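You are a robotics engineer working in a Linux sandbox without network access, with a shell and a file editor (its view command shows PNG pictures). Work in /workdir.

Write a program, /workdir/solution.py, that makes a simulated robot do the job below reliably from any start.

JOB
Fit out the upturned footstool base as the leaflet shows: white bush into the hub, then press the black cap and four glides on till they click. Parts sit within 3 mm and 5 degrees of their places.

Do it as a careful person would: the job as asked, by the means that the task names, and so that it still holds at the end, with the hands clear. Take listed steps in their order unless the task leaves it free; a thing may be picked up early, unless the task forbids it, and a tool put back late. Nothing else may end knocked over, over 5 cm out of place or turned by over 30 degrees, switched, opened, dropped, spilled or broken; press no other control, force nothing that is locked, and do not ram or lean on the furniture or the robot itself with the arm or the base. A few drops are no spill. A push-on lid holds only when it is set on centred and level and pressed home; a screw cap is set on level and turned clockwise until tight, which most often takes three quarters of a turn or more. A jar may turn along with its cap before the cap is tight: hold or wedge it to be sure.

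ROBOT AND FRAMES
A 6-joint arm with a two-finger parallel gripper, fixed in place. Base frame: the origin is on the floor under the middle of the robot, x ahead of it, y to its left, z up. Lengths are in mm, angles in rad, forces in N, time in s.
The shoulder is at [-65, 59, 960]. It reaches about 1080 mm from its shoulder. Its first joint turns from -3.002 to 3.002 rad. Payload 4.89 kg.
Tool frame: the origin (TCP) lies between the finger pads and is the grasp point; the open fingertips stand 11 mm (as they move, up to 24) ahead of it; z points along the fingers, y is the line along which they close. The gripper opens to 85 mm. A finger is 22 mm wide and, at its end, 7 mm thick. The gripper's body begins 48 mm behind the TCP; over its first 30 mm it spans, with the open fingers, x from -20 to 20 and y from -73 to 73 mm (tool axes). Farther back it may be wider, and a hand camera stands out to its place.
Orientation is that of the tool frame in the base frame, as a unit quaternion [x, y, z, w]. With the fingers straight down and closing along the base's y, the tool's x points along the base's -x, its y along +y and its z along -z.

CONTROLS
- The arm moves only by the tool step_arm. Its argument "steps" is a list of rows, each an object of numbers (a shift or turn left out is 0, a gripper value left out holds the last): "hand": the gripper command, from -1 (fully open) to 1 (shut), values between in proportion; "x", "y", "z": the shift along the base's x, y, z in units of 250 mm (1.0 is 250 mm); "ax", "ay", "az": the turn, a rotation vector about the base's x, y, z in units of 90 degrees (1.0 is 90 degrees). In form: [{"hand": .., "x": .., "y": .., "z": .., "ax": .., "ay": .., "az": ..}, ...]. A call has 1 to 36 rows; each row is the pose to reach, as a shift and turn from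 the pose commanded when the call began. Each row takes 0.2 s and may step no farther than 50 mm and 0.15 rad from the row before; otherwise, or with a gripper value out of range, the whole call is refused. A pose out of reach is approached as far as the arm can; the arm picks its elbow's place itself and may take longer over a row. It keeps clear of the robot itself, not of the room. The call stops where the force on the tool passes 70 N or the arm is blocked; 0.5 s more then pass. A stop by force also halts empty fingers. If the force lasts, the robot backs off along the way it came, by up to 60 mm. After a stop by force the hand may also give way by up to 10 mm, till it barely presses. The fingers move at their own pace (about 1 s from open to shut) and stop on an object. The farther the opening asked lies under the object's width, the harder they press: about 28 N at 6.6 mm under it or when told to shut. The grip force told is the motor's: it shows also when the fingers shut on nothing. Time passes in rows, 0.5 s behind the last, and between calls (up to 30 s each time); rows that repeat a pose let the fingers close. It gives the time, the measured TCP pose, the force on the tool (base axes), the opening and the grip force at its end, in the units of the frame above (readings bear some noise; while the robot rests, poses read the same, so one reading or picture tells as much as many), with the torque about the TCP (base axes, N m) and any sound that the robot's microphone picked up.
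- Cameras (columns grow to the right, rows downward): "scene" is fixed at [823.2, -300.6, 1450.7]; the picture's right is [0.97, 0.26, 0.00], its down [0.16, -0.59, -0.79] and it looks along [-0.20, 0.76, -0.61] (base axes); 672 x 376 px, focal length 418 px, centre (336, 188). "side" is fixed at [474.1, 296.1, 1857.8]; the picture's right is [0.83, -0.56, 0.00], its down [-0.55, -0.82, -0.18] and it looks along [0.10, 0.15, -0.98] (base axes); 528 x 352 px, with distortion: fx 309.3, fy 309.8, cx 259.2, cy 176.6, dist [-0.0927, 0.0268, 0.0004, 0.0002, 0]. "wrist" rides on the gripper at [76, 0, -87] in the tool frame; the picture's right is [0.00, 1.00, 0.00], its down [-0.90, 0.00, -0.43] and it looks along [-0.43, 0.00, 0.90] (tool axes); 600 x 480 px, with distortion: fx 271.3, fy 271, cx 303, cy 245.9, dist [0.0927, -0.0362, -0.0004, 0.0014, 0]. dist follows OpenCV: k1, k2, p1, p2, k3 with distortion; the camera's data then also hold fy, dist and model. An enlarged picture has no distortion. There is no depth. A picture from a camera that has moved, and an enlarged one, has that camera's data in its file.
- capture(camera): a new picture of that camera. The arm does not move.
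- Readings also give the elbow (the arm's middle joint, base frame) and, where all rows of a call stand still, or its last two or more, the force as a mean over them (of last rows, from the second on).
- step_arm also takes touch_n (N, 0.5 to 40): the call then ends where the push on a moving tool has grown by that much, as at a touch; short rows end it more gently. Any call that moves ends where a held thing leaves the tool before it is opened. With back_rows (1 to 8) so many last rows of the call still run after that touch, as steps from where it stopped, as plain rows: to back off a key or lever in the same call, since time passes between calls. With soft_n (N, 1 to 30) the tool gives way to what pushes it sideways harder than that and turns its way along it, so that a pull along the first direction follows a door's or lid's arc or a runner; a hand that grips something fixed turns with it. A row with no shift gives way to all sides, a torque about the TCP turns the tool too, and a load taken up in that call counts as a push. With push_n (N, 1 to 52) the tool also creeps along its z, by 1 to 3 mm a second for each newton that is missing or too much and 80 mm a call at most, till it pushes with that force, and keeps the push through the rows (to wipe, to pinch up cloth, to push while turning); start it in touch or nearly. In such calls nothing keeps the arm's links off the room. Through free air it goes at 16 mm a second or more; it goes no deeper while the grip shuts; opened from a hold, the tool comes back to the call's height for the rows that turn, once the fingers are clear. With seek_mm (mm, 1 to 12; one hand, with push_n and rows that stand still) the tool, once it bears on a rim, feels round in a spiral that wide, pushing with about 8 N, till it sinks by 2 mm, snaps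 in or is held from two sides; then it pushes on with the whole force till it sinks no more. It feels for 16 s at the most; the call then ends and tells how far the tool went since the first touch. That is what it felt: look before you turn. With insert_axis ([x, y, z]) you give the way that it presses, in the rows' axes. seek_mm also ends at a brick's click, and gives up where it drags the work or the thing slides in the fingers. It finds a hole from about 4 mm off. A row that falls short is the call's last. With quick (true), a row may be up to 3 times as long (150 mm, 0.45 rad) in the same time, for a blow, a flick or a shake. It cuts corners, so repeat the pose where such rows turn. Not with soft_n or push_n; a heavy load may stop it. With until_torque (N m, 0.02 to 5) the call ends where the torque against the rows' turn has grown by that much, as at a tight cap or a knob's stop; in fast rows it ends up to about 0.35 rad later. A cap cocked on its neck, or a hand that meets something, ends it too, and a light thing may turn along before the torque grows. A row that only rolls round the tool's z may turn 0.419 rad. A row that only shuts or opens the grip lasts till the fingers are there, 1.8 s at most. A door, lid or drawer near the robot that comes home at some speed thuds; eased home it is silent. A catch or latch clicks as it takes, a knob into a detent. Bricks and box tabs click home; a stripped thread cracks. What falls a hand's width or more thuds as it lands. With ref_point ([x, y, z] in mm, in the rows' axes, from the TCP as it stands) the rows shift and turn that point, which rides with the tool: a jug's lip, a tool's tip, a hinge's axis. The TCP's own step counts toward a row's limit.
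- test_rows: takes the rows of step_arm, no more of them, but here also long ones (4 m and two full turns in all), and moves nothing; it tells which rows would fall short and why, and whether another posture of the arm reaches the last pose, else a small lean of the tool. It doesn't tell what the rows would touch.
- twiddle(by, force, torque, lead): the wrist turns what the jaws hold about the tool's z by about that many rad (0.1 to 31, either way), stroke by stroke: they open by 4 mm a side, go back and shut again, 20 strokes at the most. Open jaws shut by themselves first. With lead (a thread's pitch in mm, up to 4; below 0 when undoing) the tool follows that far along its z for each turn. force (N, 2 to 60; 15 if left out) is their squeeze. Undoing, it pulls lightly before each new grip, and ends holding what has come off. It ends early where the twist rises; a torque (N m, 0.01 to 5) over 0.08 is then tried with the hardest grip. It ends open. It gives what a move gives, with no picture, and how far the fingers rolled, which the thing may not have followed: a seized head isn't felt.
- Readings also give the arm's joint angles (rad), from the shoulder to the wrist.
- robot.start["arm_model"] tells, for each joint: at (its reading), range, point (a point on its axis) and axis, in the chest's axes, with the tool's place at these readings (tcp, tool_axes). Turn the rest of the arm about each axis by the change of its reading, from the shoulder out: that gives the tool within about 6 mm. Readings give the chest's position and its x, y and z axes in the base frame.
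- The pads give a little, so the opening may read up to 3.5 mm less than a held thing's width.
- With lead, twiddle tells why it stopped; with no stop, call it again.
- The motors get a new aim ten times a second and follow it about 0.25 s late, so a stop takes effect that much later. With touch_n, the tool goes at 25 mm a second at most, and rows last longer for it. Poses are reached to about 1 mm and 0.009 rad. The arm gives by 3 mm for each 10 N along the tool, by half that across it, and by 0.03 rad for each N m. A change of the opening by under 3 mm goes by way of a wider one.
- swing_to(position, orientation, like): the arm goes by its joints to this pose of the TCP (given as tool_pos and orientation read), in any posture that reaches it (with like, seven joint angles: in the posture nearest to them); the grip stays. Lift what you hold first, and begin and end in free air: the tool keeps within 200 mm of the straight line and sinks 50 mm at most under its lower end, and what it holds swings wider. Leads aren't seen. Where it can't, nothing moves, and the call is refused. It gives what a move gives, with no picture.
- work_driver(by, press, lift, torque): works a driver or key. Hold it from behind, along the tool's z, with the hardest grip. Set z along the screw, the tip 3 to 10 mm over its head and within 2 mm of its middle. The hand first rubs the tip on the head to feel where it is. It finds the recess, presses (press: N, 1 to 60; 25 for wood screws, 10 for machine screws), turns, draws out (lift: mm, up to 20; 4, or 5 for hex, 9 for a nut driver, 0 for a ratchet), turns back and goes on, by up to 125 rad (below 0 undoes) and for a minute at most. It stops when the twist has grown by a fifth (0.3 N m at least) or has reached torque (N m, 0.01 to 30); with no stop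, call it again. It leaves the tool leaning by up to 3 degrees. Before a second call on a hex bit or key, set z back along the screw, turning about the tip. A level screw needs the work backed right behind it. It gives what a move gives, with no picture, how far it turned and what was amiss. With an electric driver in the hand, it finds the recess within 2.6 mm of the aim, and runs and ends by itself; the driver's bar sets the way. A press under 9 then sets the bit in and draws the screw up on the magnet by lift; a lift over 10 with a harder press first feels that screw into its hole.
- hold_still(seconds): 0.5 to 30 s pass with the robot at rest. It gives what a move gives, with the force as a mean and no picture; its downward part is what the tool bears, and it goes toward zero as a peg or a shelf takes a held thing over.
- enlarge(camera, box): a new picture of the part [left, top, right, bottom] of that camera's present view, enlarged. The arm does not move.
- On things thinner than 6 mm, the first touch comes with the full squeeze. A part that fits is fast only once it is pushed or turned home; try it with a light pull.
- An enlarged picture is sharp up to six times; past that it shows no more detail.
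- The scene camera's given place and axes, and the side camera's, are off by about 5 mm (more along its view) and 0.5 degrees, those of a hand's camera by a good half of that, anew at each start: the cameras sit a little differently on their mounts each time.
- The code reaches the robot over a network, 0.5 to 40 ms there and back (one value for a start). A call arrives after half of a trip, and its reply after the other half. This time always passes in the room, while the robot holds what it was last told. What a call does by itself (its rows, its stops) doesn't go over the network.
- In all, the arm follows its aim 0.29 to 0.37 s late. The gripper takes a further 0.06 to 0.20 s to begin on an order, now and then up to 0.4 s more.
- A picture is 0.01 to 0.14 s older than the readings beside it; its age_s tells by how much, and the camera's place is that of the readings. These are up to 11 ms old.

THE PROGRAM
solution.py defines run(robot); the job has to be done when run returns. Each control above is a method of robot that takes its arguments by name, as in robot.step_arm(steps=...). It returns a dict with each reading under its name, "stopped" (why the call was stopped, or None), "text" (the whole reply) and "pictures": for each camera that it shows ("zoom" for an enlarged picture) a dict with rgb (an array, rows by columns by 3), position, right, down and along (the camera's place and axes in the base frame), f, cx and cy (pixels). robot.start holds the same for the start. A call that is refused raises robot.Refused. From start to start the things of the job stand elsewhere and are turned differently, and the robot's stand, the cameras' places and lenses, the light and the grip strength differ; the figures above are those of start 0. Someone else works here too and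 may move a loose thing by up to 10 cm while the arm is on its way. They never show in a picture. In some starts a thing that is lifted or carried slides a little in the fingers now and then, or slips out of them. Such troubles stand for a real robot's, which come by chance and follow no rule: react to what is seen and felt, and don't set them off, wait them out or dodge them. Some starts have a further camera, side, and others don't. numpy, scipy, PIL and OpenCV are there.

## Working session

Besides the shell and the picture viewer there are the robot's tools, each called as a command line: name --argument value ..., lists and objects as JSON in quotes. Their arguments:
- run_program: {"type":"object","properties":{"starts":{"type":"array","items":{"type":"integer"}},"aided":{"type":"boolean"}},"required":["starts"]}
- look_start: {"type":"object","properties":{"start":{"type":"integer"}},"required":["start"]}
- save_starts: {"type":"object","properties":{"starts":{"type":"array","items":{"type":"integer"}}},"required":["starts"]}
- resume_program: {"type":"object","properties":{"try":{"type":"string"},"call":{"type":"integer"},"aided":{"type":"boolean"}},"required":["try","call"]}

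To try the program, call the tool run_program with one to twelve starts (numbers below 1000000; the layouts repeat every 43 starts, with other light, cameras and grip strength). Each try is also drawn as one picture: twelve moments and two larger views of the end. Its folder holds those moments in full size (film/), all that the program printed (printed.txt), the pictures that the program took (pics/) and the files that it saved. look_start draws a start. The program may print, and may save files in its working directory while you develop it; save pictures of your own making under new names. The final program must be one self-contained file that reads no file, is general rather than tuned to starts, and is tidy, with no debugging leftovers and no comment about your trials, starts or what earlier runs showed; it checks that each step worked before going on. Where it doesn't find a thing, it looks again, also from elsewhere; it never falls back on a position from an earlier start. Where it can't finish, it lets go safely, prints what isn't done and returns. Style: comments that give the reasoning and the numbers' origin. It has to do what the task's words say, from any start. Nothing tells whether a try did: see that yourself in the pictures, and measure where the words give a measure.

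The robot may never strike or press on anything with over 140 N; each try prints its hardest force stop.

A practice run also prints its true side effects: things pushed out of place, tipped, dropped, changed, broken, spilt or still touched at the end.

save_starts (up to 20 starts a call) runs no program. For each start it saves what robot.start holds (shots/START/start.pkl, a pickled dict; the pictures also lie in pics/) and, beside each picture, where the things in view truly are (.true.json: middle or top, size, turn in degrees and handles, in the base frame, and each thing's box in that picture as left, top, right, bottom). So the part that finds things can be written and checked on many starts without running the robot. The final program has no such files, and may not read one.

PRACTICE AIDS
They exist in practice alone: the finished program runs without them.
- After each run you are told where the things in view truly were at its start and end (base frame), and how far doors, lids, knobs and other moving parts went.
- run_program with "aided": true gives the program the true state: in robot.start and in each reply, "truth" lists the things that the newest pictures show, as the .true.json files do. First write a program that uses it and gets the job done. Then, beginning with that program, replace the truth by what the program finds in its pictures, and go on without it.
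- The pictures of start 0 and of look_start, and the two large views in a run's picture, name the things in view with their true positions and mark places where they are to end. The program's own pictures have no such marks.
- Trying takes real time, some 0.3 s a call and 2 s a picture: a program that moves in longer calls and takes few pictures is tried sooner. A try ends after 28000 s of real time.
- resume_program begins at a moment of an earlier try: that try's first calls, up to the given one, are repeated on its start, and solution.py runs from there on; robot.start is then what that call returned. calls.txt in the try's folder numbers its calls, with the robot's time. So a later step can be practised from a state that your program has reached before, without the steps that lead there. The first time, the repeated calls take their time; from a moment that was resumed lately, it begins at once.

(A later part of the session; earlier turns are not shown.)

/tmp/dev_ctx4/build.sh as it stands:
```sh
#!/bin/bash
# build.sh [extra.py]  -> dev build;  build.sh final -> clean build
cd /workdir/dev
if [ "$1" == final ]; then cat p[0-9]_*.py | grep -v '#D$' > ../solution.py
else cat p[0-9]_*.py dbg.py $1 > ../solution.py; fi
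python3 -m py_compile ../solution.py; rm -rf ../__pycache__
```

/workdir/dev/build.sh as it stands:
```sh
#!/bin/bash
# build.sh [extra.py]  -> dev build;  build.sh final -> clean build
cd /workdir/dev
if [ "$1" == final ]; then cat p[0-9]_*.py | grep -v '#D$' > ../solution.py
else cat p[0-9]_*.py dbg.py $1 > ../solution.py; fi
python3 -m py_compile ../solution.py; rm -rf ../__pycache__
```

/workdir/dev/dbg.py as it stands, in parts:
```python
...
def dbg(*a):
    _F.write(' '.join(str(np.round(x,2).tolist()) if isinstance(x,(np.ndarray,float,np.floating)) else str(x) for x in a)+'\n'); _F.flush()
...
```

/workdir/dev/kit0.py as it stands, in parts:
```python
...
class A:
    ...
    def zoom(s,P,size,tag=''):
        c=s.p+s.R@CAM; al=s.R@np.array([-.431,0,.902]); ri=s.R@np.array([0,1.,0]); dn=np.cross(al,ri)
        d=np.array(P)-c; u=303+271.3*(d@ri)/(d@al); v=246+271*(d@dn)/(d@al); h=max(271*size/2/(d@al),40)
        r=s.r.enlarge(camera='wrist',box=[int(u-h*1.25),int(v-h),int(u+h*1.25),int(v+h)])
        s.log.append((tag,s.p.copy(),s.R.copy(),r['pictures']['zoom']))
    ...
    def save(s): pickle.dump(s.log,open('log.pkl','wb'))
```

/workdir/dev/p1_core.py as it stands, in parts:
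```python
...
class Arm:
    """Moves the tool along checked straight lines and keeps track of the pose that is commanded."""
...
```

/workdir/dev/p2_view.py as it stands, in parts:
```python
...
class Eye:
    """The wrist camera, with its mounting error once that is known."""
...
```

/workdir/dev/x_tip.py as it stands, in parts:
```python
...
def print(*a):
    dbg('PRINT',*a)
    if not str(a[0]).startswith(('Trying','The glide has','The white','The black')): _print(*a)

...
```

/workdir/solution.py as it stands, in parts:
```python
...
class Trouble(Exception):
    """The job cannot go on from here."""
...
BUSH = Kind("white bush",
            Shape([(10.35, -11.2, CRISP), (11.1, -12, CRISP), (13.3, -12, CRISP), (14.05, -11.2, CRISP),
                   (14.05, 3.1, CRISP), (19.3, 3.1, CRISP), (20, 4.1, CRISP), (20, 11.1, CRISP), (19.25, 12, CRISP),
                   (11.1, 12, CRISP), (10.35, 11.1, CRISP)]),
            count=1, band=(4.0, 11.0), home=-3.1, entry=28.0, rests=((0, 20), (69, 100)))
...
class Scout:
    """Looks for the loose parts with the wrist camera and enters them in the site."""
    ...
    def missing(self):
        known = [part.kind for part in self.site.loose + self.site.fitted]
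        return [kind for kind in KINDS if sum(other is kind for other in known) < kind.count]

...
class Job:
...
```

View /workdir/pics/a.png

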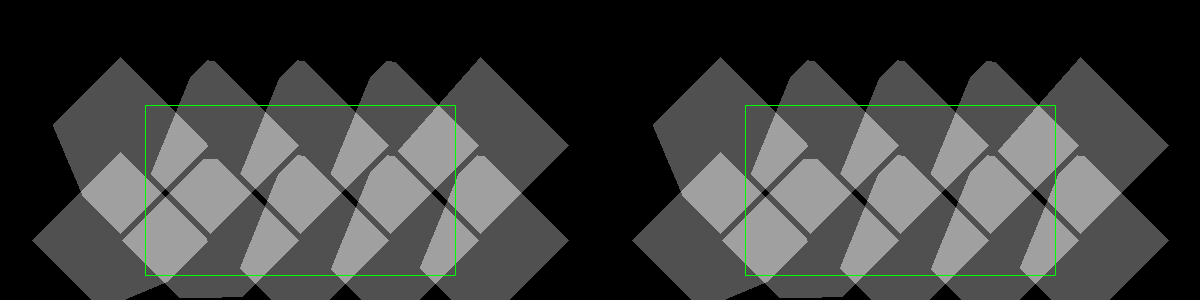

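```bash
cd /workdir; rm -f runs/029*/v*.pkl; dev/build.sh final; cp solution.py dev/final_B.txt; awk 'length>120' solution.py
```

```text
(no output)
```

run_program --starts '[59,60,61,62,63,64,65,66,67,68,69,70]'

```text
start 59: the program ran to its end; ended at 500 s after 368 calls; force stops 0; side effects: none; picture: runs/030_start59/film.png
truly, at the start (base frame, mm): white hub bush middle [713.0, -449.0, 763.0], turned 53.0 degrees; black post cap middle [205.0, -607.0, 758.0], turned 91.0 degrees; grey foot glide middle [625.0, -488.0, 762.0], turned -179.0 degrees; grey foot glide middle [616.0, -436.0, 762.0], turned -179.0 degrees; grey foot glide middle [229.0, -555.0, 762.0], turned 132.0 degrees; grey foot glide middle [111.0, -438.0, 762.0], turned 123.0 degrees
truly, at the end (base frame, mm): white hub bush middle [420.0, -460.0, 822.0], turned 36.0 degrees; black post cap middle [420.0, -460.0, 841.0], turned 127.0 degrees; grey foot glide middle [517.0, -557.0, 847.0], turned 169.0 degrees; grey foot glide middle [323.0, -363.0, 847.0], turned -45.0 degrees; grey foot glide middle [323.0, -557.0, 847.0], turned 147.0 degrees; grey foot glide middle [517.0, -363.0, 847.0], turned 165.0 degrees; footstool base middle [420.0, -460.0, 799.0], turned 180.0 degrees; footstool job board middle [420.0, -460.0, 753.0], turned 180.0 degrees
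Trying again: the glide was not gripped
The bush, the cap and the four glides are fitted.

start 60: the program ran to its end; ended at 392 s after 286 calls; force stops 0; side effects: none; picture: runs/030_start60/film.png
truly, at the start (base frame, mm): white hub bush middle [526.0, 617.0, 763.0], turned 32.0 degrees; black post cap middle [735.0, 59.0, 758.0], turned -26.0 degrees; grey foot glide middle [370.0, 400.0, 762.0], turned -114.0 degrees; grey foot glide middle [375.0, 490.0, 761.0], turned 47.0 degrees; grey foot glide middle [773.0, 254.0, 762.0], turned -147.0 degrees; grey foot glide middle [820.0, 170.0, 762.0], turned 37.0 degrees
truly, at the end (base frame, mm): white hub bush middle [594.0, 340.0, 822.0], turned 3.0 degrees; black post cap middle [594.0, 339.0, 842.0], turned 4.0 degrees; grey foot glide middle [457.0, 339.0, 847.0], turned -132.0 degrees; grey foot glide middle [594.0, 476.0, 847.0], turned 11.0 degrees; grey foot glide middle [731.0, 339.0, 847.0], turned -148.0 degrees; grey foot glide middle [594.0, 202.0, 847.0], turned 35.0 degrees; footstool base middle [594.0, 339.0, 799.0], turned -45.0 degrees; footstool job board middle [594.0, 339.0, 753.0], turned -45.0 degrees; footstool leaflet middle [884.0, 501.0, 873.0], turned -46.0 degrees
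The bush, the cap and the four glides are fitted.

start 61: the program ran to its end; ended at 484 s after 343 calls; force stops 0; side effects: none; picture: runs/030_start61/film.png
truly, at the start (base frame, mm): white hub bush middle [552.0, 627.0, 763.0], turned 137.0 degrees; black post cap middle [758.0, 311.0, 758.0], turned 83.0 degrees; grey foot glide middle [501.0, 710.0, 762.0], turned -109.0 degrees; grey foot glide middle [573.0, 677.0, 762.0], turned -151.0 degrees; grey foot glide middle [878.0, 239.0, 751.0], turned -105.0 degrees; grey foot glide middle [897.0, 312.0, 762.0], turned -103.0 degrees; footstool base middle [700.0, 516.0, 799.0], turned -45.0 degrees
truly, at the end (base frame, mm): white hub bush middle [700.0, 516.0, 822.0], turned 119.0 degrees; black post cap middle [700.0, 516.0, 841.0], turned 106.0 degrees; grey foot glide middle [700.0, 379.0, 847.0], turned -132.0 degrees; grey foot glide middle [563.0, 516.0, 847.0], turned -161.0 degrees; grey foot glide middle [837.0, 516.0, 847.0], turned 2.0 degrees; grey foot glide middle [700.0, 653.0, 847.0], turned -132.0 degrees; footstool base middle [700.0, 516.0, 799.0], turned -45.0 degrees; footstool leaflet middle [987.0, 697.0, 873.0], turned -33.0 degrees; footstool job board middle [700.0, 516.0, 753.0], turned -45.0 degrees
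The bush, the cap and the four glides are fitted.

start 62: the program ran to its end; ended at 389 s after 288 calls; force stops 0; side effects: none; picture: runs/030_start62/film.png
truly, at the start (base frame, mm): white hub bush middle [413.0, 587.0, 763.0], turned -132.0 degrees; black post cap middle [812.0, 386.0, 758.0], turned 103.0 degrees; grey foot glide middle [329.0, 629.0, 762.0], turned -67.0 degrees; grey foot glide middle [544.0, 783.0, 762.0], turned 147.0 degrees; grey foot glide middle [861.0, 434.0, 762.0], turned 170.0 degrees; grey foot glide middle [938.0, 418.0, 762.0], turned -20.0 degrees; footstool base middle [629.0, 516.0, 799.0], turned -45.0 degrees; footstool job board middle [629.0, 516.0, 753.0], turned -45.0 degrees
truly, at the end (base frame, mm): white hub bush middle [629.0, 516.0, 822.0], turned -149.0 degrees; black post cap middle [629.0, 517.0, 842.0], turned 118.0 degrees; grey foot glide middle [492.0, 516.0, 847.0], turned -80.0 degrees; grey foot glide middle [629.0, 653.0, 847.0], turned 125.0 degrees; grey foot glide middle [766.0, 516.0, 847.0], turned 169.0 degrees; grey foot glide middle [629.0, 379.0, 847.0], turned -12.0 degrees; footstool base middle [629.0, 516.0, 799.0], turned -45.0 degrees; footstool leaflet middle [827.0, 766.0, 873.0], turned -36.0 degrees; footstool job board middle [629.0, 516.0, 753.0], turned -45.0 degrees
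The bush, the cap and the four glides are fitted.

start 63: the program ran to its end; ended at 479 s after 355 calls; force stops 0; side effects: none; picture: runs/030_start63/film.png
truly, at the start (base frame, mm): white hub bush middle [422.0, 653.0, 763.0], turned 52.0 degrees; black post cap middle [526.0, 125.0, 758.0], turned 168.0 degrees; grey foot glide middle [674.0, 609.0, 762.0], turned -96.0 degrees; grey foot glide middle [620.0, 650.0, 762.0], turned 110.0 degrees; grey foot glide middle [593.0, 101.0, 751.0], turned -133.0 degrees; grey foot glide middle [446.0, 146.0, 762.0], turned -35.0 degrees; footstool base middle [560.0, 420.0, 799.0], turned -90.0 degrees; footstool job board middle [560.0, 420.0, 753.0], turned -90.0 degrees
truly, at the end (base frame, mm): white hub bush middle [560.0, 420.0, 822.0], turned 36.0 degrees; black post cap middle [560.0, 420.0, 841.0], turned -162.0 degrees; grey foot glide middle [657.0, 517.0, 847.0], turned -97.0 degrees; grey foot glide middle [657.0, 323.0, 847.0], turned 70.0 degrees; grey foot glide middle [463.0, 323.0, 847.0], turned -104.0 degrees; grey foot glide middle [463.0, 517.0, 847.0], turned 6.0 degrees; footstool base middle [560.0, 420.0, 799.0], turned -90.0 degrees; footstool job board middle [560.0, 420.0, 753.0], turned -90.0 degrees
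Trying again: the glide is not where it was
The bush, the cap and the four glides are fitted.

start 64: the program ran to its end; ended at 383 s after 285 calls; force stops 0; side effects: none; picture: runs/030_start64/film.png
truly, at the start (base frame, mm): white hub bush middle [550.0, 505.0, 763.0], turned 83.0 degrees; black post cap middle [788.0, 206.0, 758.0], turned -119.0 degrees; grey foot glide middle [393.0, 526.0, 751.0], turned -90.0 degrees; grey foot glide middle [349.0, 452.0, 762.0], turned 0.0 degrees; grey foot glide middle [751.0, -6.0, 762.0], turned -37.0 degrees; grey foot glide middle [671.0, 86.0, 762.0], turned 12.0 degrees
truly, at the end (base frame, mm): white hub bush middle [594.0, 269.0, 822.0], turned 68.0 degrees; black post cap middle [594.0, 269.0, 841.0], turned -112.0 degrees; grey foot glide middle [594.0, 406.0, 847.0], turned -104.0 degrees; grey foot glide middle [457.0, 269.0, 847.0], turned -29.0 degrees; grey foot glide middle [731.0, 269.0, 847.0], turned -11.0 degrees; grey foot glide middle [594.0, 132.0, 847.0], turned 12.0 degrees; footstool base middle [594.0, 269.0, 799.0], turned -45.0 degrees; footstool job board middle [594.0, 269.0, 753.0], turned -45.0 degrees; footstool leaflet middle [813.0, 508.0, 873.0], turned -54.0 degrees
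The bush, the cap and the four glides are fitted.

start 65: the program ran to its end; ended at 434 s after 322 calls; force stops 0; side effects: none; picture: runs/030_start65/film.png
truly, at the start (base frame, mm): white hub bush middle [607.0, 620.0, 763.0], turned 9.0 degrees; black post cap middle [820.0, 187.0, 758.0], turned 141.0 degrees; grey foot glide middle [415.0, 696.0, 751.0], turned 77.0 degrees; grey foot glide middle [350.0, 528.0, 762.0], turned 160.0 degrees; grey foot glide middle [857.0, 225.0, 762.0], turned -117.0 degrees; grey foot glide middle [903.0, 250.0, 762.0], turned -19.0 degrees
truly, at the end (base frame, mm): white hub bush middle [665.0, 410.0, 822.0], turned -8.0 degrees; black post cap middle [665.0, 410.0, 842.0], turned 157.0 degrees; grey foot glide middle [665.0, 547.0, 847.0], turned 111.0 degrees; grey foot glide middle [528.0, 410.0, 847.0], turned 145.0 degrees; grey foot glide middle [802.0, 410.0, 847.0], turned -102.0 degrees; grey foot glide middle [665.0, 273.0, 847.0], turned -19.0 degrees; footstool base middle [665.0, 410.0, 799.0], turned -45.0 degrees; footstool leaflet middle [777.0, 708.0, 873.0], turned -47.0 degrees; footstool job board middle [665.0, 410.0, 753.0], turned -45.0 degrees
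The bush, the cap and the four glides are fitted.

start 66: the program ran to its end; ended at 411 s after 314 calls; force stops 0; side effects: none; picture: runs/030_start66/film.png
truly, at the start (base frame, mm): white hub bush middle [452.0, 349.0, 763.0], turned -169.0 degrees; black post cap middle [939.0, 226.0, 758.0], turned -161.0 degrees; grey foot glide middle [665.0, 552.0, 762.0], turned 87.0 degrees; grey foot glide middle [613.0, 479.0, 762.0], turned -107.0 degrees; grey foot glide middle [838.0, -8.0, 751.0], turned -37.0 degrees; grey foot glide middle [924.0, 138.0, 762.0], turned -78.0 degrees; footstool base middle [700.0, 304.0, 799.0], turned -45.0 degrees; footstool job board middle [700.0, 304.0, 753.0], turned -45.0 degrees
truly, at the end (base frame, mm): white hub bush middle [700.0, 304.0, 822.0], turned 177.0 degrees; black post cap middle [700.0, 304.0, 841.0], turned -152.0 degrees; grey foot glide middle [563.0, 304.0, 847.0], turned 72.0 degrees; grey foot glide middle [700.0, 441.0, 847.0], turned -114.0 degrees; grey foot glide middle [700.0, 167.0, 847.0], turned -37.0 degrees; grey foot glide middle [837.0, 304.0, 847.0], turned -63.0 degrees; footstool base middle [700.0, 304.0, 799.0], turned -45.0 degrees; footstool job board middle [700.0, 304.0, 753.0], turned -45.0 degrees
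The bush, the cap and the four glides are fitted.

start 67: the program ran to its end; ended at 430 s after 323 calls; force stops 0; side effects: none; picture: runs/030_start67/film.png
truly, at the start (base frame, mm): white hub bush middle [338.0, 383.0, 763.0], turned 168.0 degrees; black post cap middle [887.0, 224.0, 758.0], turned 175.0 degrees; grey foot glide middle [543.0, 561.0, 762.0], turned -174.0 degrees; grey foot glide middle [496.0, 582.0, 762.0], turned -124.0 degrees; grey foot glide middle [695.0, 192.0, 762.0], turned 126.0 degrees; grey foot glide middle [853.0, 179.0, 762.0], turned 125.0 degrees
truly, at the end (base frame, mm): white hub bush middle [594.0, 339.0, 822.0], turned 135.0 degrees; black post cap middle [594.0, 339.0, 841.0], turned -175.0 degrees; grey foot glide middle [594.0, 476.0, 847.0], turned 173.0 degrees; grey foot glide middle [457.0, 339.0, 847.0], turned -131.0 degrees; grey foot glide middle [594.0, 202.0, 847.0], turned 131.0 degrees; grey foot glide middle [731.0, 340.0, 847.0], turned 136.0 degrees; footstool base middle [594.0, 339.0, 799.0], turned -45.0 degrees; footstool job board middle [594.0, 339.0, 753.0], turned -45.0 degrees
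Trying again: the white bush is not where it was
The bush, the cap and the four glides are fitted.

start 68: the program ran to its end; ended at 505 s after 356 calls; force stops 0; side effects: none; picture: runs/030_start68/film.png
truly, at the start (base frame, mm): white hub bush middle [441.0, 547.0, 763.0], turned 126.0 degrees; black post cap middle [888.0, 281.0, 758.0], turned -166.0 degrees; grey foot glide middle [401.0, 473.0, 752.0], turned 112.0 degrees; grey foot glide middle [405.0, 678.0, 751.0], turned 49.0 degrees; grey foot glide middle [823.0, 226.0, 762.0], turned -89.0 degrees; grey foot glide middle [868.0, 378.0, 762.0], turned -102.0 degrees
truly, at the end (base frame, mm): white hub bush middle [664.0, 481.0, 822.0], turned 103.0 degrees; black post cap middle [665.0, 481.0, 841.0], turned -151.0 degrees; grey foot glide middle [528.0, 481.0, 847.0], turned -129.0 degrees; grey foot glide middle [665.0, 618.0, 847.0], turned 91.0 degrees; grey foot glide middle [665.0, 344.0, 847.0], turned -78.0 degrees; grey foot glide middle [802.0, 481.0, 847.0], turned -86.0 degrees; footstool base middle [665.0, 481.0, 799.0], turned -45.0 degrees; footstool job board middle [665.0, 481.0, 753.0], turned -45.0 degrees
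Trying again: the glide is not where it was
The bush, the cap and the four glides are fitted.

start 69: the program ran to its end; ended at 418 s after 308 calls; force stops 0; side effects: none; picture: runs/030_start69/film.png
truly, at the start (base frame, mm): white hub bush middle [416.0, 466.0, 763.0], turned 145.0 degrees; black post cap middle [944.0, 230.0, 758.0], turned 4.0 degrees; grey foot glide middle [442.0, 565.0, 751.0], turned -54.0 degrees; grey foot glide middle [594.0, 523.0, 762.0], turned -148.0 degrees; grey foot glide middle [749.0, 98.0, 762.0], turned 102.0 degrees; grey foot glide middle [909.0, 297.0, 762.0], turned -85.0 degrees
truly, at the end (base frame, mm): white hub bush middle [701.0, 375.0, 822.0], turned 132.0 degrees; black post cap middle [702.0, 375.0, 842.0], turned 20.0 degrees; grey foot glide middle [565.0, 373.0, 847.0], turned -68.0 degrees; grey foot glide middle [700.0, 512.0, 847.0], turned -148.0 degrees; grey foot glide middle [703.0, 238.0, 847.0], turned 118.0 degrees; grey foot glide middle [839.0, 377.0, 847.0], turned -84.0 degrees; footstool base middle [702.0, 375.0, 799.0], turned -44.0 degrees; footstool job board middle [700.0, 375.0, 753.0], turned -45.0 degrees; footstool leaflet middle [899.0, 609.0, 873.0], turned -49.0 degrees
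Trying again: the black cap is not where it was
The bush, the cap and the four glides are fitted.

start 70: the program ran to its end; ended at 393 s after 305 calls; force stops 0; side effects: none; picture: runs/030_start70/film.png
truly, at the start (base frame, mm): white hub bush middle [298.0, 530.0, 763.0], turned -24.0 degrees; black post cap middle [752.0, 107.0, 747.0], turned 88.0 degrees; grey foot glide middle [454.0, 706.0, 762.0], turned 167.0 degrees; grey foot glide middle [557.0, 634.0, 762.0], turned -43.0 degrees; grey foot glide middle [815.0, 366.0, 762.0], turned 42.0 degrees; grey foot glide middle [665.0, 187.0, 762.0], turned 65.0 degrees
truly, at the end (base frame, mm): white hub bush middle [594.0, 410.0, 822.0], turned -57.0 degrees; black post cap middle [594.0, 410.0, 841.0], turned 110.0 degrees; grey foot glide middle [457.0, 410.0, 847.0], turned 153.0 degrees; grey foot glide middle [594.0, 547.0, 847.0], turned -41.0 degrees; grey foot glide middle [731.0, 410.0, 847.0], turned 43.0 degrees; grey foot glide middle [594.0, 273.0, 847.0], turned 79.0 degrees; footstool base middle [594.0, 410.0, 799.0], turned -45.0 degrees; footstool job board middle [594.0, 410.0, 753.0], turned -45.0 degrees
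The bush, the cap and the four glides are fitted.
```

```bash
cd /workdir; python3 - <<'E'
import glob,json,os,numpy as np
from PIL import Image
fs=sorted(glob.glob('runs/030_start69/pics/*zoom.json'))
calls=[l.split() for l in open('runs/030_start69/calls.txt')]
out=[]
for f in fs:
    d=json.load(open(f)); out.append((os.path.basename(f)[:3],np.round(d['position']).astype(int).tolist()))
print(len(fs)); print(out[30:62])
ims=[Image.open(f[:-5]+'.png').resize((200,160)) for f in fs[36:60]]
m=Image.new('RGB',(1200,640))
for i,im in enumerate(ims): m.paste(im,(i%6*200,i//6*160))
m.save('pics/a.png')
E
```

```text
72
[('093', [733, 152, 990]), ('097', [787, -24, 962]), ('101', [863, 284, 1118]), ('104', [852, 295, 992]), ('108', [1013, 223, 964]), ('111', [1004, 228, 992]), ('115', [819, 228, 963]), ('122', [342, 464, 930]), ('130', [340, 466, 906]), ('136', [634, 392, 1010]), ('137', [634, 392, 1010]), ('143', [626, 393, 971]), ('160', [856, 263, 906]), ('165', [841, 301, 961]), ('169', [991, 158, 1116]), ('172', [1001, 223, 992]), ('175', [942, 398, 963]), ('180', [994, 292, 938]), ('189', [1009, 307, 919]), ('193', [710, 386, 1021]), ('194', [710, 386, 1021]), ('201', [719, 407, 987]), ('217', [572, 596, 924]), ('225', [574, 597, 901]), ('229', [682, 577, 1008]), ('230', [682, 577, 1008]), ('236', [681, 585, 972]), ('249', [383, 622, 912]), ('258', [383, 624, 891]), ('261', [524, 439, 1012]), ('262', [524, 439, 1012]), ('266', [520, 446, 972])]
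```

View /workdir/pics/a.png

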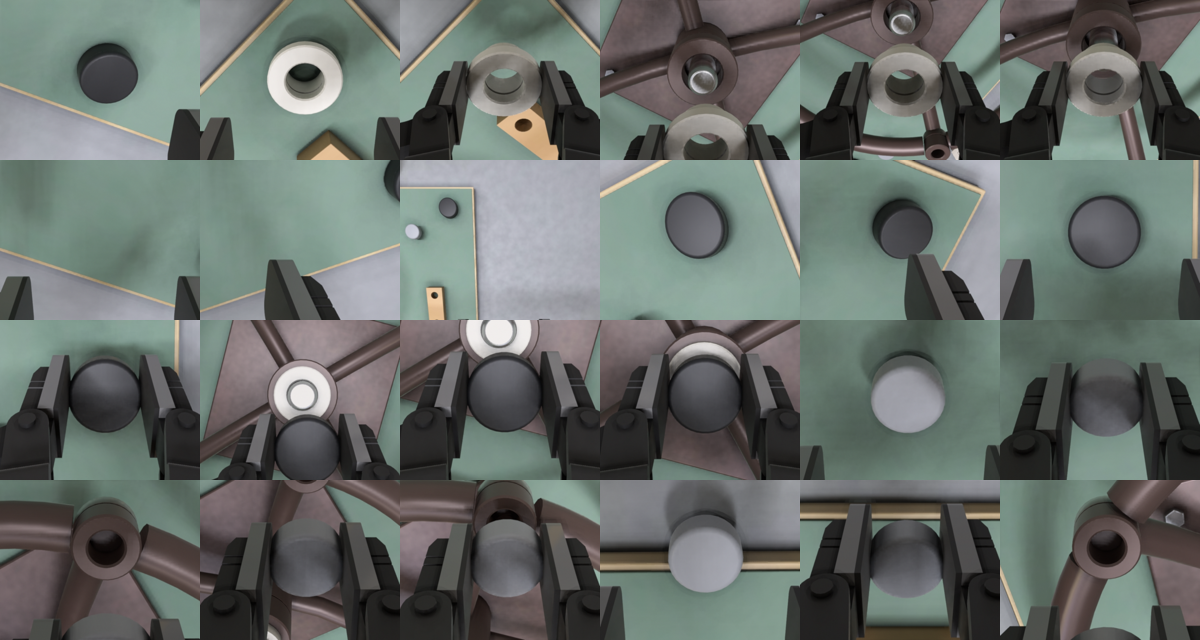

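```bash
cd /workdir/dev; cat > x_base.py <<'E'


_last=[None]; _rd=Arm._read
def _nrd(self,reply):
    _rd(self,reply)
    for t in reply.get('truth') or []:
        if t['name']=='footstool base':
            now=(t['centre'],t.get('turn') or t.get('turned') or t.get('yaw'))
            if now!=_last[0]: dbg('BASE',now,self.p,self.force); _last[0]=now
    if np.hypot(*self.force[:2])>3.5: dbg('SIDE',self.p,self.force,str(reply.get('stopped'))[:40])
Arm._read=_nrd
_nv0=Eye._view
def _nv2(self,reply,key):
    for t in reply.get('truth') or []:
        if t['name']=='footstool base':
            now=(t['centre'],t.get('turn') or t.get('turned') or t.get('yaw'))
            if now!=_last[0]: dbg('BASE',now); _last[0]=now
    return _nv0(self,reply,key)
Eye._view=_nv2
E
./build.sh x_base.py; python3 -c "
import json,glob
print([t for t in json.load(open(glob.glob('/workdir/shots/26/pics/*scene.true.json')[0])) if 'base' in str(t)][:1])" 2>&1 | cut -c1-400
```

```text
[]
```

run_program --starts '[69]' --aided true

```text
start 69: the program ran to its end; ended at 380 s after 291 calls; force stops 0; side effects: none; picture: runs/031_start69/film.png
truly, at the start (base frame, mm): white hub bush middle [416.0, 466.0, 763.0], turned 145.0 degrees; black post cap middle [944.0, 230.0, 758.0], turned 4.0 degrees; grey foot glide middle [442.0, 565.0, 751.0], turned -54.0 degrees; grey foot glide middle [594.0, 523.0, 762.0], turned -148.0 degrees; grey foot glide middle [749.0, 98.0, 762.0], turned 102.0 degrees; grey foot glide middle [909.0, 297.0, 762.0], turned -85.0 degrees
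truly, at the end (base frame, mm): white hub bush middle [699.0, 375.0, 822.0], turned 130.0 degrees; black post cap middle [700.0, 374.0, 841.0], turned 12.0 degrees; grey foot glide middle [563.0, 373.0, 847.0], turned -68.0 degrees; grey foot glide middle [698.0, 511.0, 847.0], turned -147.0 degrees; grey foot glide middle [701.0, 237.0, 847.0], turned 116.0 degrees; grey foot glide middle [837.0, 376.0, 847.0], turned -80.0 degrees; footstool base middle [700.0, 374.0, 799.0], turned -45.0 degrees; footstool job board middle [700.0, 375.0, 753.0], turned -45.0 degrees; footstool leaflet middle [899.0, 609.0, 873.0], turned -49.0 degrees
The bush, the cap and the four glides are fitted.
```

```bash
cd /workdir; grep -E '^(BASE|SIDE|PICK| in | seat| touch| press| hand)' runs/031_start69/dbg.txt | cut -c1-150 | tail -52
```

```text
BASE ([700.0, 375.0, 799.0], -45.0) [723.0, 337.5, 1190.4] [0.0, 0.3, -0.2]
PICK white bush [416.54, 465.39, 763.14] tilt 0.0 lean 0.0 cam -0.0 held [0.0, 0.0, 23.99] [0.0, 0.0, -1.0] 56.0
 hand 44 0.9 moved [-0.05, -0.6, 0.2] 0.0 tilt 0.0 TRUE  bush d=[0.2, -0.3, -0.8] tilt 0
 seat 45 4 0.85 [0.41, -0.2, 0.0]
 hand 46 0.88 moved [-0.78, 0.08, 0.02] 0.0 tilt 0.0 TRUE  bush d=[0.7, -0.2, 0.3] tilt 0
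 hand 47 0.9 moved [0.25, 0.28, 0.03] 0.0 tilt 0.0 TRUE  bush d=[0.1, -0.1, -0.7] tilt 0
 in short -24.75 off [-0.49, -0.01, -0.65] [0.4, 1.0, -0.2] None 0
 touch [-0.3, -0.08, -0.08] [0.2, 0.1, 0.3] stopped in row 17: the force o 0
 press 14 [-0.3, 0.12, -0.08] [0.0, 0.4, 0.7] stopped in row 4: the force on 0
PICK black cap [943.87, 229.61, 758.14] tilt 0.0 lean 7.5 cam -0.13 held [2.91, 0.0, 18.82] [-0.13, 0.0, -0.99] 47.9
 hand 49 0.85 moved [-0.63, -0.52, 0.57] 0.0 tilt 0.0 TRUE t cap d=[0.3, -0.9, -0.0] tilt 0
 seat 50 4 0.81 [-0.06, -0.1, 0.0]
 hand 51 0.78 moved [-0.05, 0.05, 0.17] 0.0 tilt 0.0 TRUE t cap d=[0.2, -0.1, -0.9] tilt 0
 hand 52 0.8 moved [-0.23, -0.37, -0.51] 0.0 tilt 0.0 TRUE t cap d=[0.3, -1.0, -0.4] tilt 0
 in short -2.31 off [0.35, -0.11, 0.99] [-0.1, -0.4, 2.2] None 0
 touch [1.47, 0.03, 1.48] [-0.7, -0.1, 1.0] stopped in row 9: the force on 0
 press 14 [1.17, 0.03, 0.18] [-0.1, -0.5, 0.7] stopped in row 5: the force on 1
PICK glide [593.79, 522.47, 762.14] tilt 0.0 lean 0.0 cam -0.0 held [0.0, 0.0, 21.71] [0.0, 0.0, -1.0] 40.9
 hand 54 0.83 moved [-0.89, 0.24, 0.27] 0.0 tilt 0.0 TRUE glide d=[0.2, -0.0, -0.6] tilt 1
 seat 55 1 0.93 [0.19, -0.22, 0.0]
 hand 56 0.82 moved [0.12, -0.19, 0.13] 0.0 tilt 0.0 TRUE glide d=[-0.5, -0.5, 0.0] tilt 1
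 hand 57 0.78 moved [-0.16, -0.14, -0.19] 0.0 tilt 0.0 TRUE glide d=[0.1, -0.1, -0.4] tilt 1
 in short -3.21 off [-0.28, 0.56, 0.99] [0.4, 0.1, -1.0] None 1
 touch [-0.44, 0.54, 0.28] [0.4, -0.1, 1.3] stopped in row 10: the force o 1
 press 14 [-0.14, 0.54, 0.28] [0.3, -0.1, 0.6] stopped in row 5: the force on 1
PICK glide [442.25, 564.35, 751.14] tilt 0.0 lean 0.0 cam -0.0 held [7.5, 0.0, 21.71] [0.0, 0.0, -1.0] 40.9
 hand 59 0.84 moved [-0.56, 0.26, 0.18] 0.0 tilt 0.0 TRUE glide d=[-0.1, -0.1, 0.5] tilt 1
 seat 60 2 0.86 [0.34, 0.25, 0.0]
 hand 61 0.79 moved [0.03, 0.06, 0.11] 0.0 tilt 0.0 TRUE glide d=[-0.4, -0.0, 0.2] tilt 1
 hand 62 0.8 moved [0.19, 0.08, -0.26] 0.0 tilt 0.0 TRUE glide d=[-0.4, -0.1, -0.4] tilt 1
 in short 1.47 off [0.02, 0.15, 4.17] [-0.8, -0.6, -1.4] stopped in row 6: the force on 2
BASE ([699.0, 374.0, 799.0], -45.0) [559.5, 378.3, 870.9] [-1.82, -1.37, 6.71]
 touch [0.88, 0.1, 1.08] [-0.4, 0.2, -0.5] stopped in row 10: the force o 1
 press 14 [0.68, 0.2, 0.28] [-1.2, -0.4, 0.5] stopped in row 5: the force on 1
PICK glide [748.71, 97.89, 762.14] tilt 0.0 lean 0.0 cam -0.0 held [0.0, 0.0, 21.71] [0.0, 0.0, -1.0] 40.9
 hand 64 0.84 moved [-0.47, -0.68, 0.24] 0.0 tilt 0.0 TRUE glide d=[0.7, -0.5, -0.4] tilt 1
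 seat 65 3 0.9 [0.32, -0.29, 0.0]
 hand 66 0.74 moved [0.04, -0.04, 0.17] 0.0 tilt 0.0 TRUE glide d=[-0.1, 0.1, -0.9] tilt 1
 hand 67 0.74 moved [0.13, -0.07, 0.14] 0.0 tilt 0.0 TRUE glide d=[-0.2, -0.6, -0.3] tilt 1
 in short -3.15 off [-0.13, -0.32, -0.45] [0.2, 0.0, -0.5] None 3
 touch [-0.54, -1.19, 0.38] [-0.7, -0.7, 0.4] stopped in row 10: the force o 1
BASE ([700.0, 374.0, 799.0], -45.0) [700.5, 236.8, 882.5] [-0.5, 0.5, 1.1]
 press 14 [0.16, -0.19, 0.28] [-0.5, 0.5, 1.1] stopped in row 5: the force on 1
PICK glide [909.42, 296.75, 762.14] tilt 0.0 lean 0.0 cam -0.0 held [0.0, 0.0, 21.71] [0.0, 0.0, -1.0] 40.9
 hand 69 0.8 moved [-0.58, -0.47, 0.2] 0.0 tilt 0.0 TRUE glide d=[0.6, 0.3, -0.7] tilt 2
 seat 70 0 0.95 [-0.69, 0.51, 0.0]
 hand 71 0.83 moved [0.14, -0.22, 0.48] 0.0 tilt 0.0 TRUE glide d=[0.1, -0.3, -0.9] tilt 2
 hand 72 0.81 moved [-0.12, 0.04, -0.06] 0.0 tilt 0.0 TRUE glide d=[0.5, -0.9, 0.1] tilt 2
SIDE [835.9, 375.5, 874.6] [1.8, 3.7, 1.2] None
 in short -2.01 off [-0.01, -0.08, 0.69] [1.8, 3.7, 1.2] None 4
 touch [-0.6, -1.02, 0.68] [-0.1, 0.6, -0.3] stopped in row 10: the force o 1
 press 14 [-0.3, -0.82, 0.38] [0.2, 0.1, 0.9] stopped in row 5: the force on 1
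```

```bash
cd /workdir; rm -f runs/031*/v*.pkl; dev/build.sh final; cmp solution.py dev/final_B.txt && echo same
```

```text
same
```

run_program --starts '[71,72,73,74,75,76,77,78,79,80,81,82]'

```text
start 71: the program ran to its end; ended at 456 s after 333 calls; force stops 0; side effects: none; picture: runs/032_start71/film.png
truly, at the start (base frame, mm): white hub bush middle [422.0, 683.0, 752.0], turned 89.0 degrees; black post cap middle [921.0, 215.0, 754.0], turned 163.0 degrees; grey foot glide middle [570.0, 665.0, 762.0], turned 101.0 degrees; grey foot glide middle [337.0, 506.0, 762.0], turned 75.0 degrees; grey foot glide middle [846.0, 327.0, 762.0], turned 120.0 degrees; grey foot glide middle [907.0, 301.0, 762.0], turned 51.0 degrees; footstool base middle [629.0, 375.0, 799.0], turned -45.0 degrees; footstool job board middle [629.0, 375.0, 753.0], turned -45.0 degrees
truly, at the end (base frame, mm): white hub bush middle [629.0, 375.0, 822.0], turned 1.0 degrees; black post cap middle [629.0, 375.0, 841.0], turned 171.0 degrees; grey foot glide middle [630.0, 512.0, 847.0], turned 84.0 degrees; grey foot glide middle [492.0, 375.0, 847.0], turned 57.0 degrees; grey foot glide middle [766.0, 375.0, 847.0], turned 118.0 degrees; grey foot glide middle [629.0, 238.0, 847.0], turned 46.0 degrees; footstool base middle [629.0, 375.0, 799.0], turned -45.0 degrees; footstool job board middle [629.0, 375.0, 753.0], turned -45.0 degrees; footstool leaflet middle [868.0, 560.0, 873.0], turned -44.0 degrees
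Trying again: the white bush does not sit squarely in the fingers
Trying again: the white bush does not sit squarely in the fingers
The bush, the cap and the four glides are fitted.

start 72: the program ran to its end; ended at 426 s after 320 calls; force stops 0; side effects: none; picture: runs/032_start72/film.png
truly, at the start (base frame, mm): white hub bush middle [607.0, 774.0, 763.0], turned -52.0 degrees; black post cap middle [832.0, 375.0, 758.0], turned 171.0 degrees; grey foot glide middle [462.0, 688.0, 762.0], turned 124.0 degrees; grey foot glide middle [451.0, 537.0, 762.0], turned -19.0 degrees; grey foot glide middle [788.0, 191.0, 762.0], turned 58.0 degrees; grey foot glide middle [737.0, 283.0, 763.0], turned 42.0 degrees
truly, at the end (base frame, mm): white hub bush middle [665.0, 481.0, 822.0], turned -66.0 degrees; black post cap middle [665.0, 481.0, 841.0], turned -174.0 degrees; grey foot glide middle [665.0, 618.0, 847.0], turned 109.0 degrees; grey foot glide middle [528.0, 481.0, 847.0], turned -26.0 degrees; grey foot glide middle [802.0, 481.0, 847.0], turned 74.0 degrees; grey foot glide middle [665.0, 344.0, 847.0], turned 10.0 degrees; footstool base middle [665.0, 481.0, 799.0], turned -45.0 degrees; footstool leaflet middle [851.0, 739.0, 873.0], turned -45.0 degrees; footstool job board middle [665.0, 481.0, 753.0], turned -45.0 degrees
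The bush, the cap and the four glides are fitted.

start 73: the program ran to its end; ended at 1602 s after 950 calls; force stops 0; side effects: none; picture: runs/032_start73/film.png
truly, at the start (base frame, mm): white hub bush middle [496.0, 740.0, 763.0], turned 23.0 degrees; black post cap middle [698.0, 182.0, 758.0], turned 163.0 degrees; grey foot glide middle [372.0, 663.0, 762.0], turned -80.0 degrees; grey foot glide middle [308.0, 614.0, 762.0], turned -74.0 degrees; grey foot glide middle [819.0, 308.0, 762.0], turned -113.0 degrees; grey foot glide middle [729.0, 357.0, 762.0], turned -143.0 degrees
truly, at the end (base frame, mm): white hub bush middle [558.0, 445.0, 822.0], turned 10.0 degrees; black post cap middle [698.0, 182.0, 758.0], turned 163.0 degrees; grey foot glide middle [372.0, 663.0, 762.0], turned -80.0 degrees; grey foot glide middle [308.0, 614.0, 762.0], turned -74.0 degrees; grey foot glide middle [819.0, 308.0, 762.0], turned -113.0 degrees; grey foot glide middle [729.0, 357.0, 762.0], turned -143.0 degrees; footstool base middle [559.0, 446.0, 799.0], turned -45.0 degrees; footstool job board middle [559.0, 445.0, 753.0], turned -45.0 degrees; footstool leaflet middle [782.0, 654.0, 873.0], turned -50.0 degrees
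Trying again: no white bush is in the seat
Stopped: a white bush was not found. Not fitted: white bush, black cap, glide, glide, glide, glide.

start 74: the program ran to its end; ended at 456 s after 348 calls; force stops 0; side effects: none; picture: runs/032_start74/film.png
truly, at the start (base frame, mm): white hub bush middle [531.0, 495.0, 752.0], turned -115.0 degrees; black post cap middle [614.0, -122.0, 758.0], turned -98.0 degrees; grey foot glide middle [775.0, 429.0, 762.0], turned 114.0 degrees; grey foot glide middle [710.0, 524.0, 751.0], turned 176.0 degrees; grey foot glide middle [748.0, -47.0, 762.0], turned -102.0 degrees; grey foot glide middle [481.0, -36.0, 762.0], turned 84.0 degrees; footstool base middle [610.0, 170.0, 799.0], turned -90.0 degrees; footstool job board middle [610.0, 170.0, 753.0], turned -90.0 degrees
truly, at the end (base frame, mm): white hub bush middle [610.0, 170.0, 822.0], turned -134.0 degrees; black post cap middle [610.0, 170.0, 841.0], turned -69.0 degrees; grey foot glide middle [707.0, 267.0, 847.0], turned 100.0 degrees; grey foot glide middle [513.0, 267.0, 847.0], turned -16.0 degrees; grey foot glide middle [707.0, 73.0, 847.0], turned -86.0 degrees; grey foot glide middle [513.0, 73.0, 847.0], turned 105.0 degrees; footstool base middle [610.0, 170.0, 799.0], turned -90.0 degrees; footstool job board middle [610.0, 170.0, 753.0], turned -90.0 degrees
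Trying again: the white bush was not gripped
The bush, the cap and the four glides are fitted.

start 75: the program ran to its end; ended at 421 s after 320 calls; force stops 0; side effects: none; picture: runs/032_start75/film.png
truly, at the start (base frame, mm): white hub bush middle [497.0, 769.0, 763.0], turned -96.0 degrees; black post cap middle [691.0, 258.0, 758.0], turned -124.0 degrees; grey foot glide middle [419.0, 555.0, 762.0], turned -50.0 degrees; grey foot glide middle [374.0, 579.0, 762.0], turned 108.0 degrees; grey foot glide middle [739.0, 203.0, 762.0], turned 24.0 degrees; grey foot glide middle [823.0, 252.0, 751.0], turned 140.0 degrees
truly, at the end (base frame, mm): white hub bush middle [629.0, 516.0, 822.0], turned -120.0 degrees; black post cap middle [629.0, 516.0, 841.0], turned -109.0 degrees; grey foot glide middle [492.0, 516.0, 847.0], turned -50.0 degrees; grey foot glide middle [629.0, 653.0, 847.0], turned 95.0 degrees; grey foot glide middle [766.0, 516.0, 847.0], turned 41.0 degrees; grey foot glide middle [629.0, 379.0, 847.0], turned 158.0 degrees; footstool base middle [629.0, 516.0, 799.0], turned -45.0 degrees; footstool leaflet middle [894.0, 701.0, 873.0], turned -36.0 degrees; footstool job board middle [629.0, 516.0, 753.0], turned -45.0 degrees
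Trying again: the white bush was not gripped
The bush, the cap and the four glides are fitted.

start 76: the program ran to its end; ended at 403 s after 305 calls; force stops 0; side effects: none; picture: runs/032_start76/film.png
truly, at the start (base frame, mm): white hub bush middle [534.0, 745.0, 763.0], turned 50.0 degrees; black post cap middle [739.0, 193.0, 758.0], turned -10.0 degrees; grey foot glide middle [472.0, 547.0, 762.0], turned -158.0 degrees; grey foot glide middle [362.0, 633.0, 750.0], turned -30.0 degrees; grey foot glide middle [772.0, 305.0, 762.0], turned -58.0 degrees; grey foot glide middle [812.0, 204.0, 762.0], turned -69.0 degrees; footstool base middle [665.0, 481.0, 799.0], turned -45.0 degrees
truly, at the end (base frame, mm): white hub bush middle [664.0, 481.0, 822.0], turned 35.0 degrees; black post cap middle [664.0, 481.0, 841.0], turned 20.0 degrees; grey foot glide middle [527.0, 480.0, 847.0], turned -165.0 degrees; grey foot glide middle [663.0, 618.0, 847.0], turned -82.0 degrees; grey foot glide middle [665.0, 344.0, 847.0], turned -60.0 degrees; grey foot glide middle [801.0, 482.0, 847.0], turned -57.0 degrees; footstool base middle [664.0, 481.0, 799.0], turned -45.0 degrees; footstool job board middle [665.0, 481.0, 753.0], turned -45.0 degrees; footstool leaflet middle [788.0, 787.0, 873.0], turned -44.0 degrees
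The bush, the cap and the four glides are fitted.

start 77: the program ran to its end; ended at 510 s after 376 calls; force stops 0; side effects: none; picture: runs/032_start77/film.png
truly, at the start (base frame, mm): white hub bush middle [624.0, 642.0, 763.0], turned 147.0 degrees; black post cap middle [887.0, 351.0, 758.0], turned 161.0 degrees; grey foot glide middle [479.0, 636.0, 762.0], turned 147.0 degrees; grey foot glide middle [400.0, 510.0, 762.0], turned -38.0 degrees; grey foot glide middle [930.0, 164.0, 751.0], turned -179.0 degrees; grey foot glide middle [791.0, 283.0, 762.0], turned -66.0 degrees
truly, at the end (base frame, mm): white hub bush middle [664.0, 410.0, 822.0], turned 131.0 degrees; black post cap middle [665.0, 410.0, 841.0], turned 175.0 degrees; grey foot glide middle [665.0, 547.0, 847.0], turned 130.0 degrees; grey foot glide middle [528.0, 410.0, 847.0], turned -52.0 degrees; grey foot glide middle [802.0, 410.0, 847.0], turned -139.0 degrees; grey foot glide middle [665.0, 273.0, 847.0], turned -68.0 degrees; footstool base middle [665.0, 410.0, 799.0], turned -45.0 degrees; footstool job board middle [665.0, 410.0, 753.0], turned -45.0 degrees
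Trying again: the glide is not where it was
The bush, the cap and the four glides are fitted.

start 78: the program ran to its end; ended at 443 s after 327 calls; force stops 0; side effects: none; picture: runs/032_start78/film.png
truly, at the start (base frame, mm): white hub bush middle [564.0, 750.0, 763.0], turned -61.0 degrees; black post cap middle [933.0, 366.0, 758.0], turned 13.0 degrees; grey foot glide middle [525.0, 624.0, 762.0], turned 110.0 degrees; grey foot glide middle [448.0, 647.0, 762.0], turned -160.0 degrees; grey foot glide middle [822.0, 389.0, 762.0], turned 144.0 degrees; grey foot glide middle [738.0, 198.0, 762.0], turned 130.0 degrees; footstool base middle [665.0, 481.0, 799.0], turned -45.0 degrees
truly, at the end (base frame, mm): white hub bush middle [665.0, 481.0, 822.0], turned -87.0 degrees; black post cap middle [665.0, 481.0, 841.0], turned 21.0 degrees; grey foot glide middle [665.0, 618.0, 847.0], turned 108.0 degrees; grey foot glide middle [528.0, 481.0, 847.0], turned -174.0 degrees; grey foot glide middle [802.0, 481.0, 847.0], turned 146.0 degrees; grey foot glide middle [665.0, 344.0, 847.0], turned 145.0 degrees; footstool base middle [665.0, 481.0, 799.0], turned -45.0 degrees; footstool job board middle [665.0, 481.0, 753.0], turned -45.0 degrees
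Trying again: the black cap was not gripped
The bush, the cap and the four glides are fitted.

start 79: the program ran to its end; ended at 444 s after 317 calls; force stops 0; side effects: none; picture: runs/032_start79/film.png
truly, at the start (base frame, mm): white hub bush middle [468.0, 617.0, 763.0], turned 149.0 degrees; black post cap middle [944.0, 414.0, 758.0], turned 56.0 degrees; grey foot glide middle [450.0, 548.0, 762.0], turned 48.0 degrees; grey foot glide middle [557.0, 720.0, 762.0], turned -100.0 degrees; grey foot glide middle [925.0, 324.0, 762.0], turned 46.0 degrees; grey foot glide middle [809.0, 192.0, 762.0], turned -57.0 degrees
truly, at the end (base frame, mm): white hub bush middle [735.0, 481.0, 822.0], turned 137.0 degrees; black post cap middle [735.0, 481.0, 841.0], turned 71.0 degrees; grey foot glide middle [735.0, 618.0, 847.0], turned 153.0 degrees; grey foot glide middle [872.0, 481.0, 847.0], turned -154.0 degrees; grey foot glide middle [735.0, 344.0, 847.0], turned 45.0 degrees; grey foot glide middle [598.0, 481.0, 847.0], turned -28.0 degrees; footstool base middle [735.0, 481.0, 799.0], turned -45.0 degrees; footstool leaflet middle [998.0, 682.0, 873.0], turned -35.0 degrees; footstool job board middle [735.0, 481.0, 753.0], turned -45.0 degrees
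Trying again: the white bush is not where it was
The bush, the cap and the four glides are fitted.

start 80: the program ran to its end; ended at 484 s after 335 calls; force stops 0; side effects: none; picture: runs/032_start80/film.png
truly, at the start (base frame, mm): white hub bush middle [459.0, 599.0, 763.0], turned 18.0 degrees; black post cap middle [872.0, 239.0, 754.0], turned -123.0 degrees; grey foot glide middle [558.0, 681.0, 762.0], turned -52.0 degrees; grey foot glide middle [479.0, 817.0, 751.0], turned 161.0 degrees; grey foot glide middle [905.0, 298.0, 762.0], turned -50.0 degrees; grey foot glide middle [776.0, 230.0, 762.0], turned -158.0 degrees; footstool base middle [700.0, 516.0, 799.0], turned -45.0 degrees; footstool job board middle [700.0, 516.0, 753.0], turned -45.0 degrees
truly, at the end (base frame, mm): white hub bush middle [700.0, 516.0, 822.0], turned 3.0 degrees; black post cap middle [700.0, 516.0, 841.0], turned -92.0 degrees; grey foot glide middle [563.0, 516.0, 847.0], turned -66.0 degrees; grey foot glide middle [700.0, 653.0, 847.0], turned -46.0 degrees; grey foot glide middle [700.0, 379.0, 847.0], turned -35.0 degrees; grey foot glide middle [837.0, 516.0, 847.0], turned -52.0 degrees; footstool base middle [700.0, 516.0, 799.0], turned -45.0 degrees; footstool job board middle [700.0, 516.0, 753.0], turned -45.0 degrees; footstool leaflet middle [888.0, 785.0, 873.0], turned -46.0 degrees
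The bush, the cap and the four glides are fitted.

start 81: the program ran to its end; ended at 457 s after 345 calls; force stops 0; side effects: none; picture: runs/032_start81/film.png
truly, at the start (base frame, mm): white hub bush middle [577.0, 621.0, 763.0], turned 145.0 degrees; black post cap middle [970.0, 321.0, 758.0], turned 179.0 degrees; grey foot glide middle [453.0, 431.0, 762.0], turned -107.0 degrees; grey foot glide middle [660.0, 646.0, 762.0], turned -151.0 degrees; grey foot glide middle [899.0, 286.0, 762.0], turned -169.0 degrees; grey foot glide middle [846.0, 103.0, 762.0], turned 78.0 degrees
truly, at the end (base frame, mm): white hub bush middle [700.0, 375.0, 822.0], turned 129.0 degrees; black post cap middle [700.0, 375.0, 841.0], turned -166.0 degrees; grey foot glide middle [563.0, 375.0, 847.0], turned -61.0 degrees; grey foot glide middle [700.0, 512.0, 847.0], turned -165.0 degrees; grey foot glide middle [837.0, 375.0, 847.0], turned -168.0 degrees; grey foot glide middle [700.0, 238.0, 847.0], turned 89.0 degrees; footstool base middle [700.0, 375.0, 799.0], turned -45.0 degrees; footstool job board middle [700.0, 375.0, 753.0], turned -45.0 degrees; footstool leaflet middle [937.0, 581.0, 873.0], turned -48.0 degrees
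Trying again: the glide was not gripped
The bush, the cap and the four glides are fitted.

start 82: the program ran to its end; ended at 387 s after 303 calls; force stops 0; side effects: none; picture: runs/032_start82/film.png
truly, at the start (base frame, mm): white hub bush middle [524.0, 684.0, 763.0], turned 117.0 degrees; black post cap middle [694.0, 199.0, 758.0], turned 75.0 degrees; grey foot glide middle [433.0, 711.0, 751.0], turned -85.0 degrees; grey foot glide middle [457.0, 666.0, 762.0], turned -163.0 degrees; grey foot glide middle [830.0, 349.0, 762.0], turned -97.0 degrees; grey foot glide middle [752.0, 165.0, 762.0], turned 143.0 degrees; footstool base middle [629.0, 445.0, 799.0], turned -45.0 degrees; footstool job board middle [629.0, 445.0, 753.0], turned -45.0 degrees
truly, at the end (base frame, mm): white hub bush middle [630.0, 446.0, 822.0], turned 101.0 degrees; black post cap middle [629.0, 446.0, 842.0], turned 90.0 degrees; grey foot glide middle [492.0, 446.0, 847.0], turned -102.0 degrees; grey foot glide middle [629.0, 582.0, 847.0], turned -178.0 degrees; grey foot glide middle [766.0, 445.0, 847.0], turned -83.0 degrees; grey foot glide middle [629.0, 308.0, 847.0], turned 155.0 degrees; footstool base middle [629.0, 445.0, 799.0], turned -45.0 degrees; footstool job board middle [629.0, 445.0, 753.0], turned -45.0 degrees
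The bush, the cap and the four glides are fitted.
```

```bash
cd /workdir; dev/build.sh; sed -n 100,175p runs/032_start73/calls.txt | awk '{printf "%s:%s:%s ", $1,$2,substr($4,1,4)}'; cat >> solution.py <<'E'


_fit=Job.fit
def _nfit(self,kind,seats):
    if kind is not BUSH: raise Trouble('end of test')
    _fit(self,kind,seats)
Job.fit=_nfit
_search=Scout.search; _n=[0]
def _ns2(self,near):
    _n[0]+=1
    if _n[0]>2: raise Trouble('end of test')
    if _n[0]==2 and BUSH in self.missing() and any('in short' in l for l in open('dbg.txt')): return
    _search(self,near)
Scout.search=_ns2
E
```

```text
100:137.9:hold 101:138.0:enla 102:140.4:step 103:141.2:step 104:142.1:step 105:143.5:step 106:145.1:step 107:147.5:step 108:148.5:hold 109:148.6:enla 110:150.0:step 111:151.2:step 112:153.2:step 113:154.3:hold 114:154.3:enla 115:154.4:enla 116:155.5:step 117:156.3:step 118:157.1:step 119:157.9:step 120:159.0:hold 121:159.0:enla 122:163.1:step 123:164.5:step 124:165.7:step 125:167.5:step 126:168.7:step 127:172.7:step 128:174.3:step 129:176.0:step 130:177.1:hold 131:177.1:enla 132:182.5:step 133:183.6:hold 134:183.6:enla 135:188.2:step 136:189.2:hold 137:189.2:enla 138:191.4:step 139:192.4:hold 140:192.4:enla 141:194.8:step 142:195.8:hold 143:195.8:enla 144:198.7:step 145:199.7:hold 146:199.7:enla 147:203.7:step 148:204.7:hold 149:204.8:enla 150:208.5:step 151:209.5:hold 152:209.6:enla 153:213.6:step 154:214.6:hold 155:214.7:enla 156:219.7:step 157:220.7:hold 158:220.7:enla 159:225.7:step 160:226.7:hold 161:226.8:enla 162:228.8:step 163:229.8:hold 164:229.8:enla 165:232.2:step 166:233.2:hold 167:233.3:enla 168:236.5:step 169:237.5:hold 170:237.5:enla 171:242.1:step 172:243.1:hold 173:243.1:enla 174:246.2:step 175:247.2:hold 
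```

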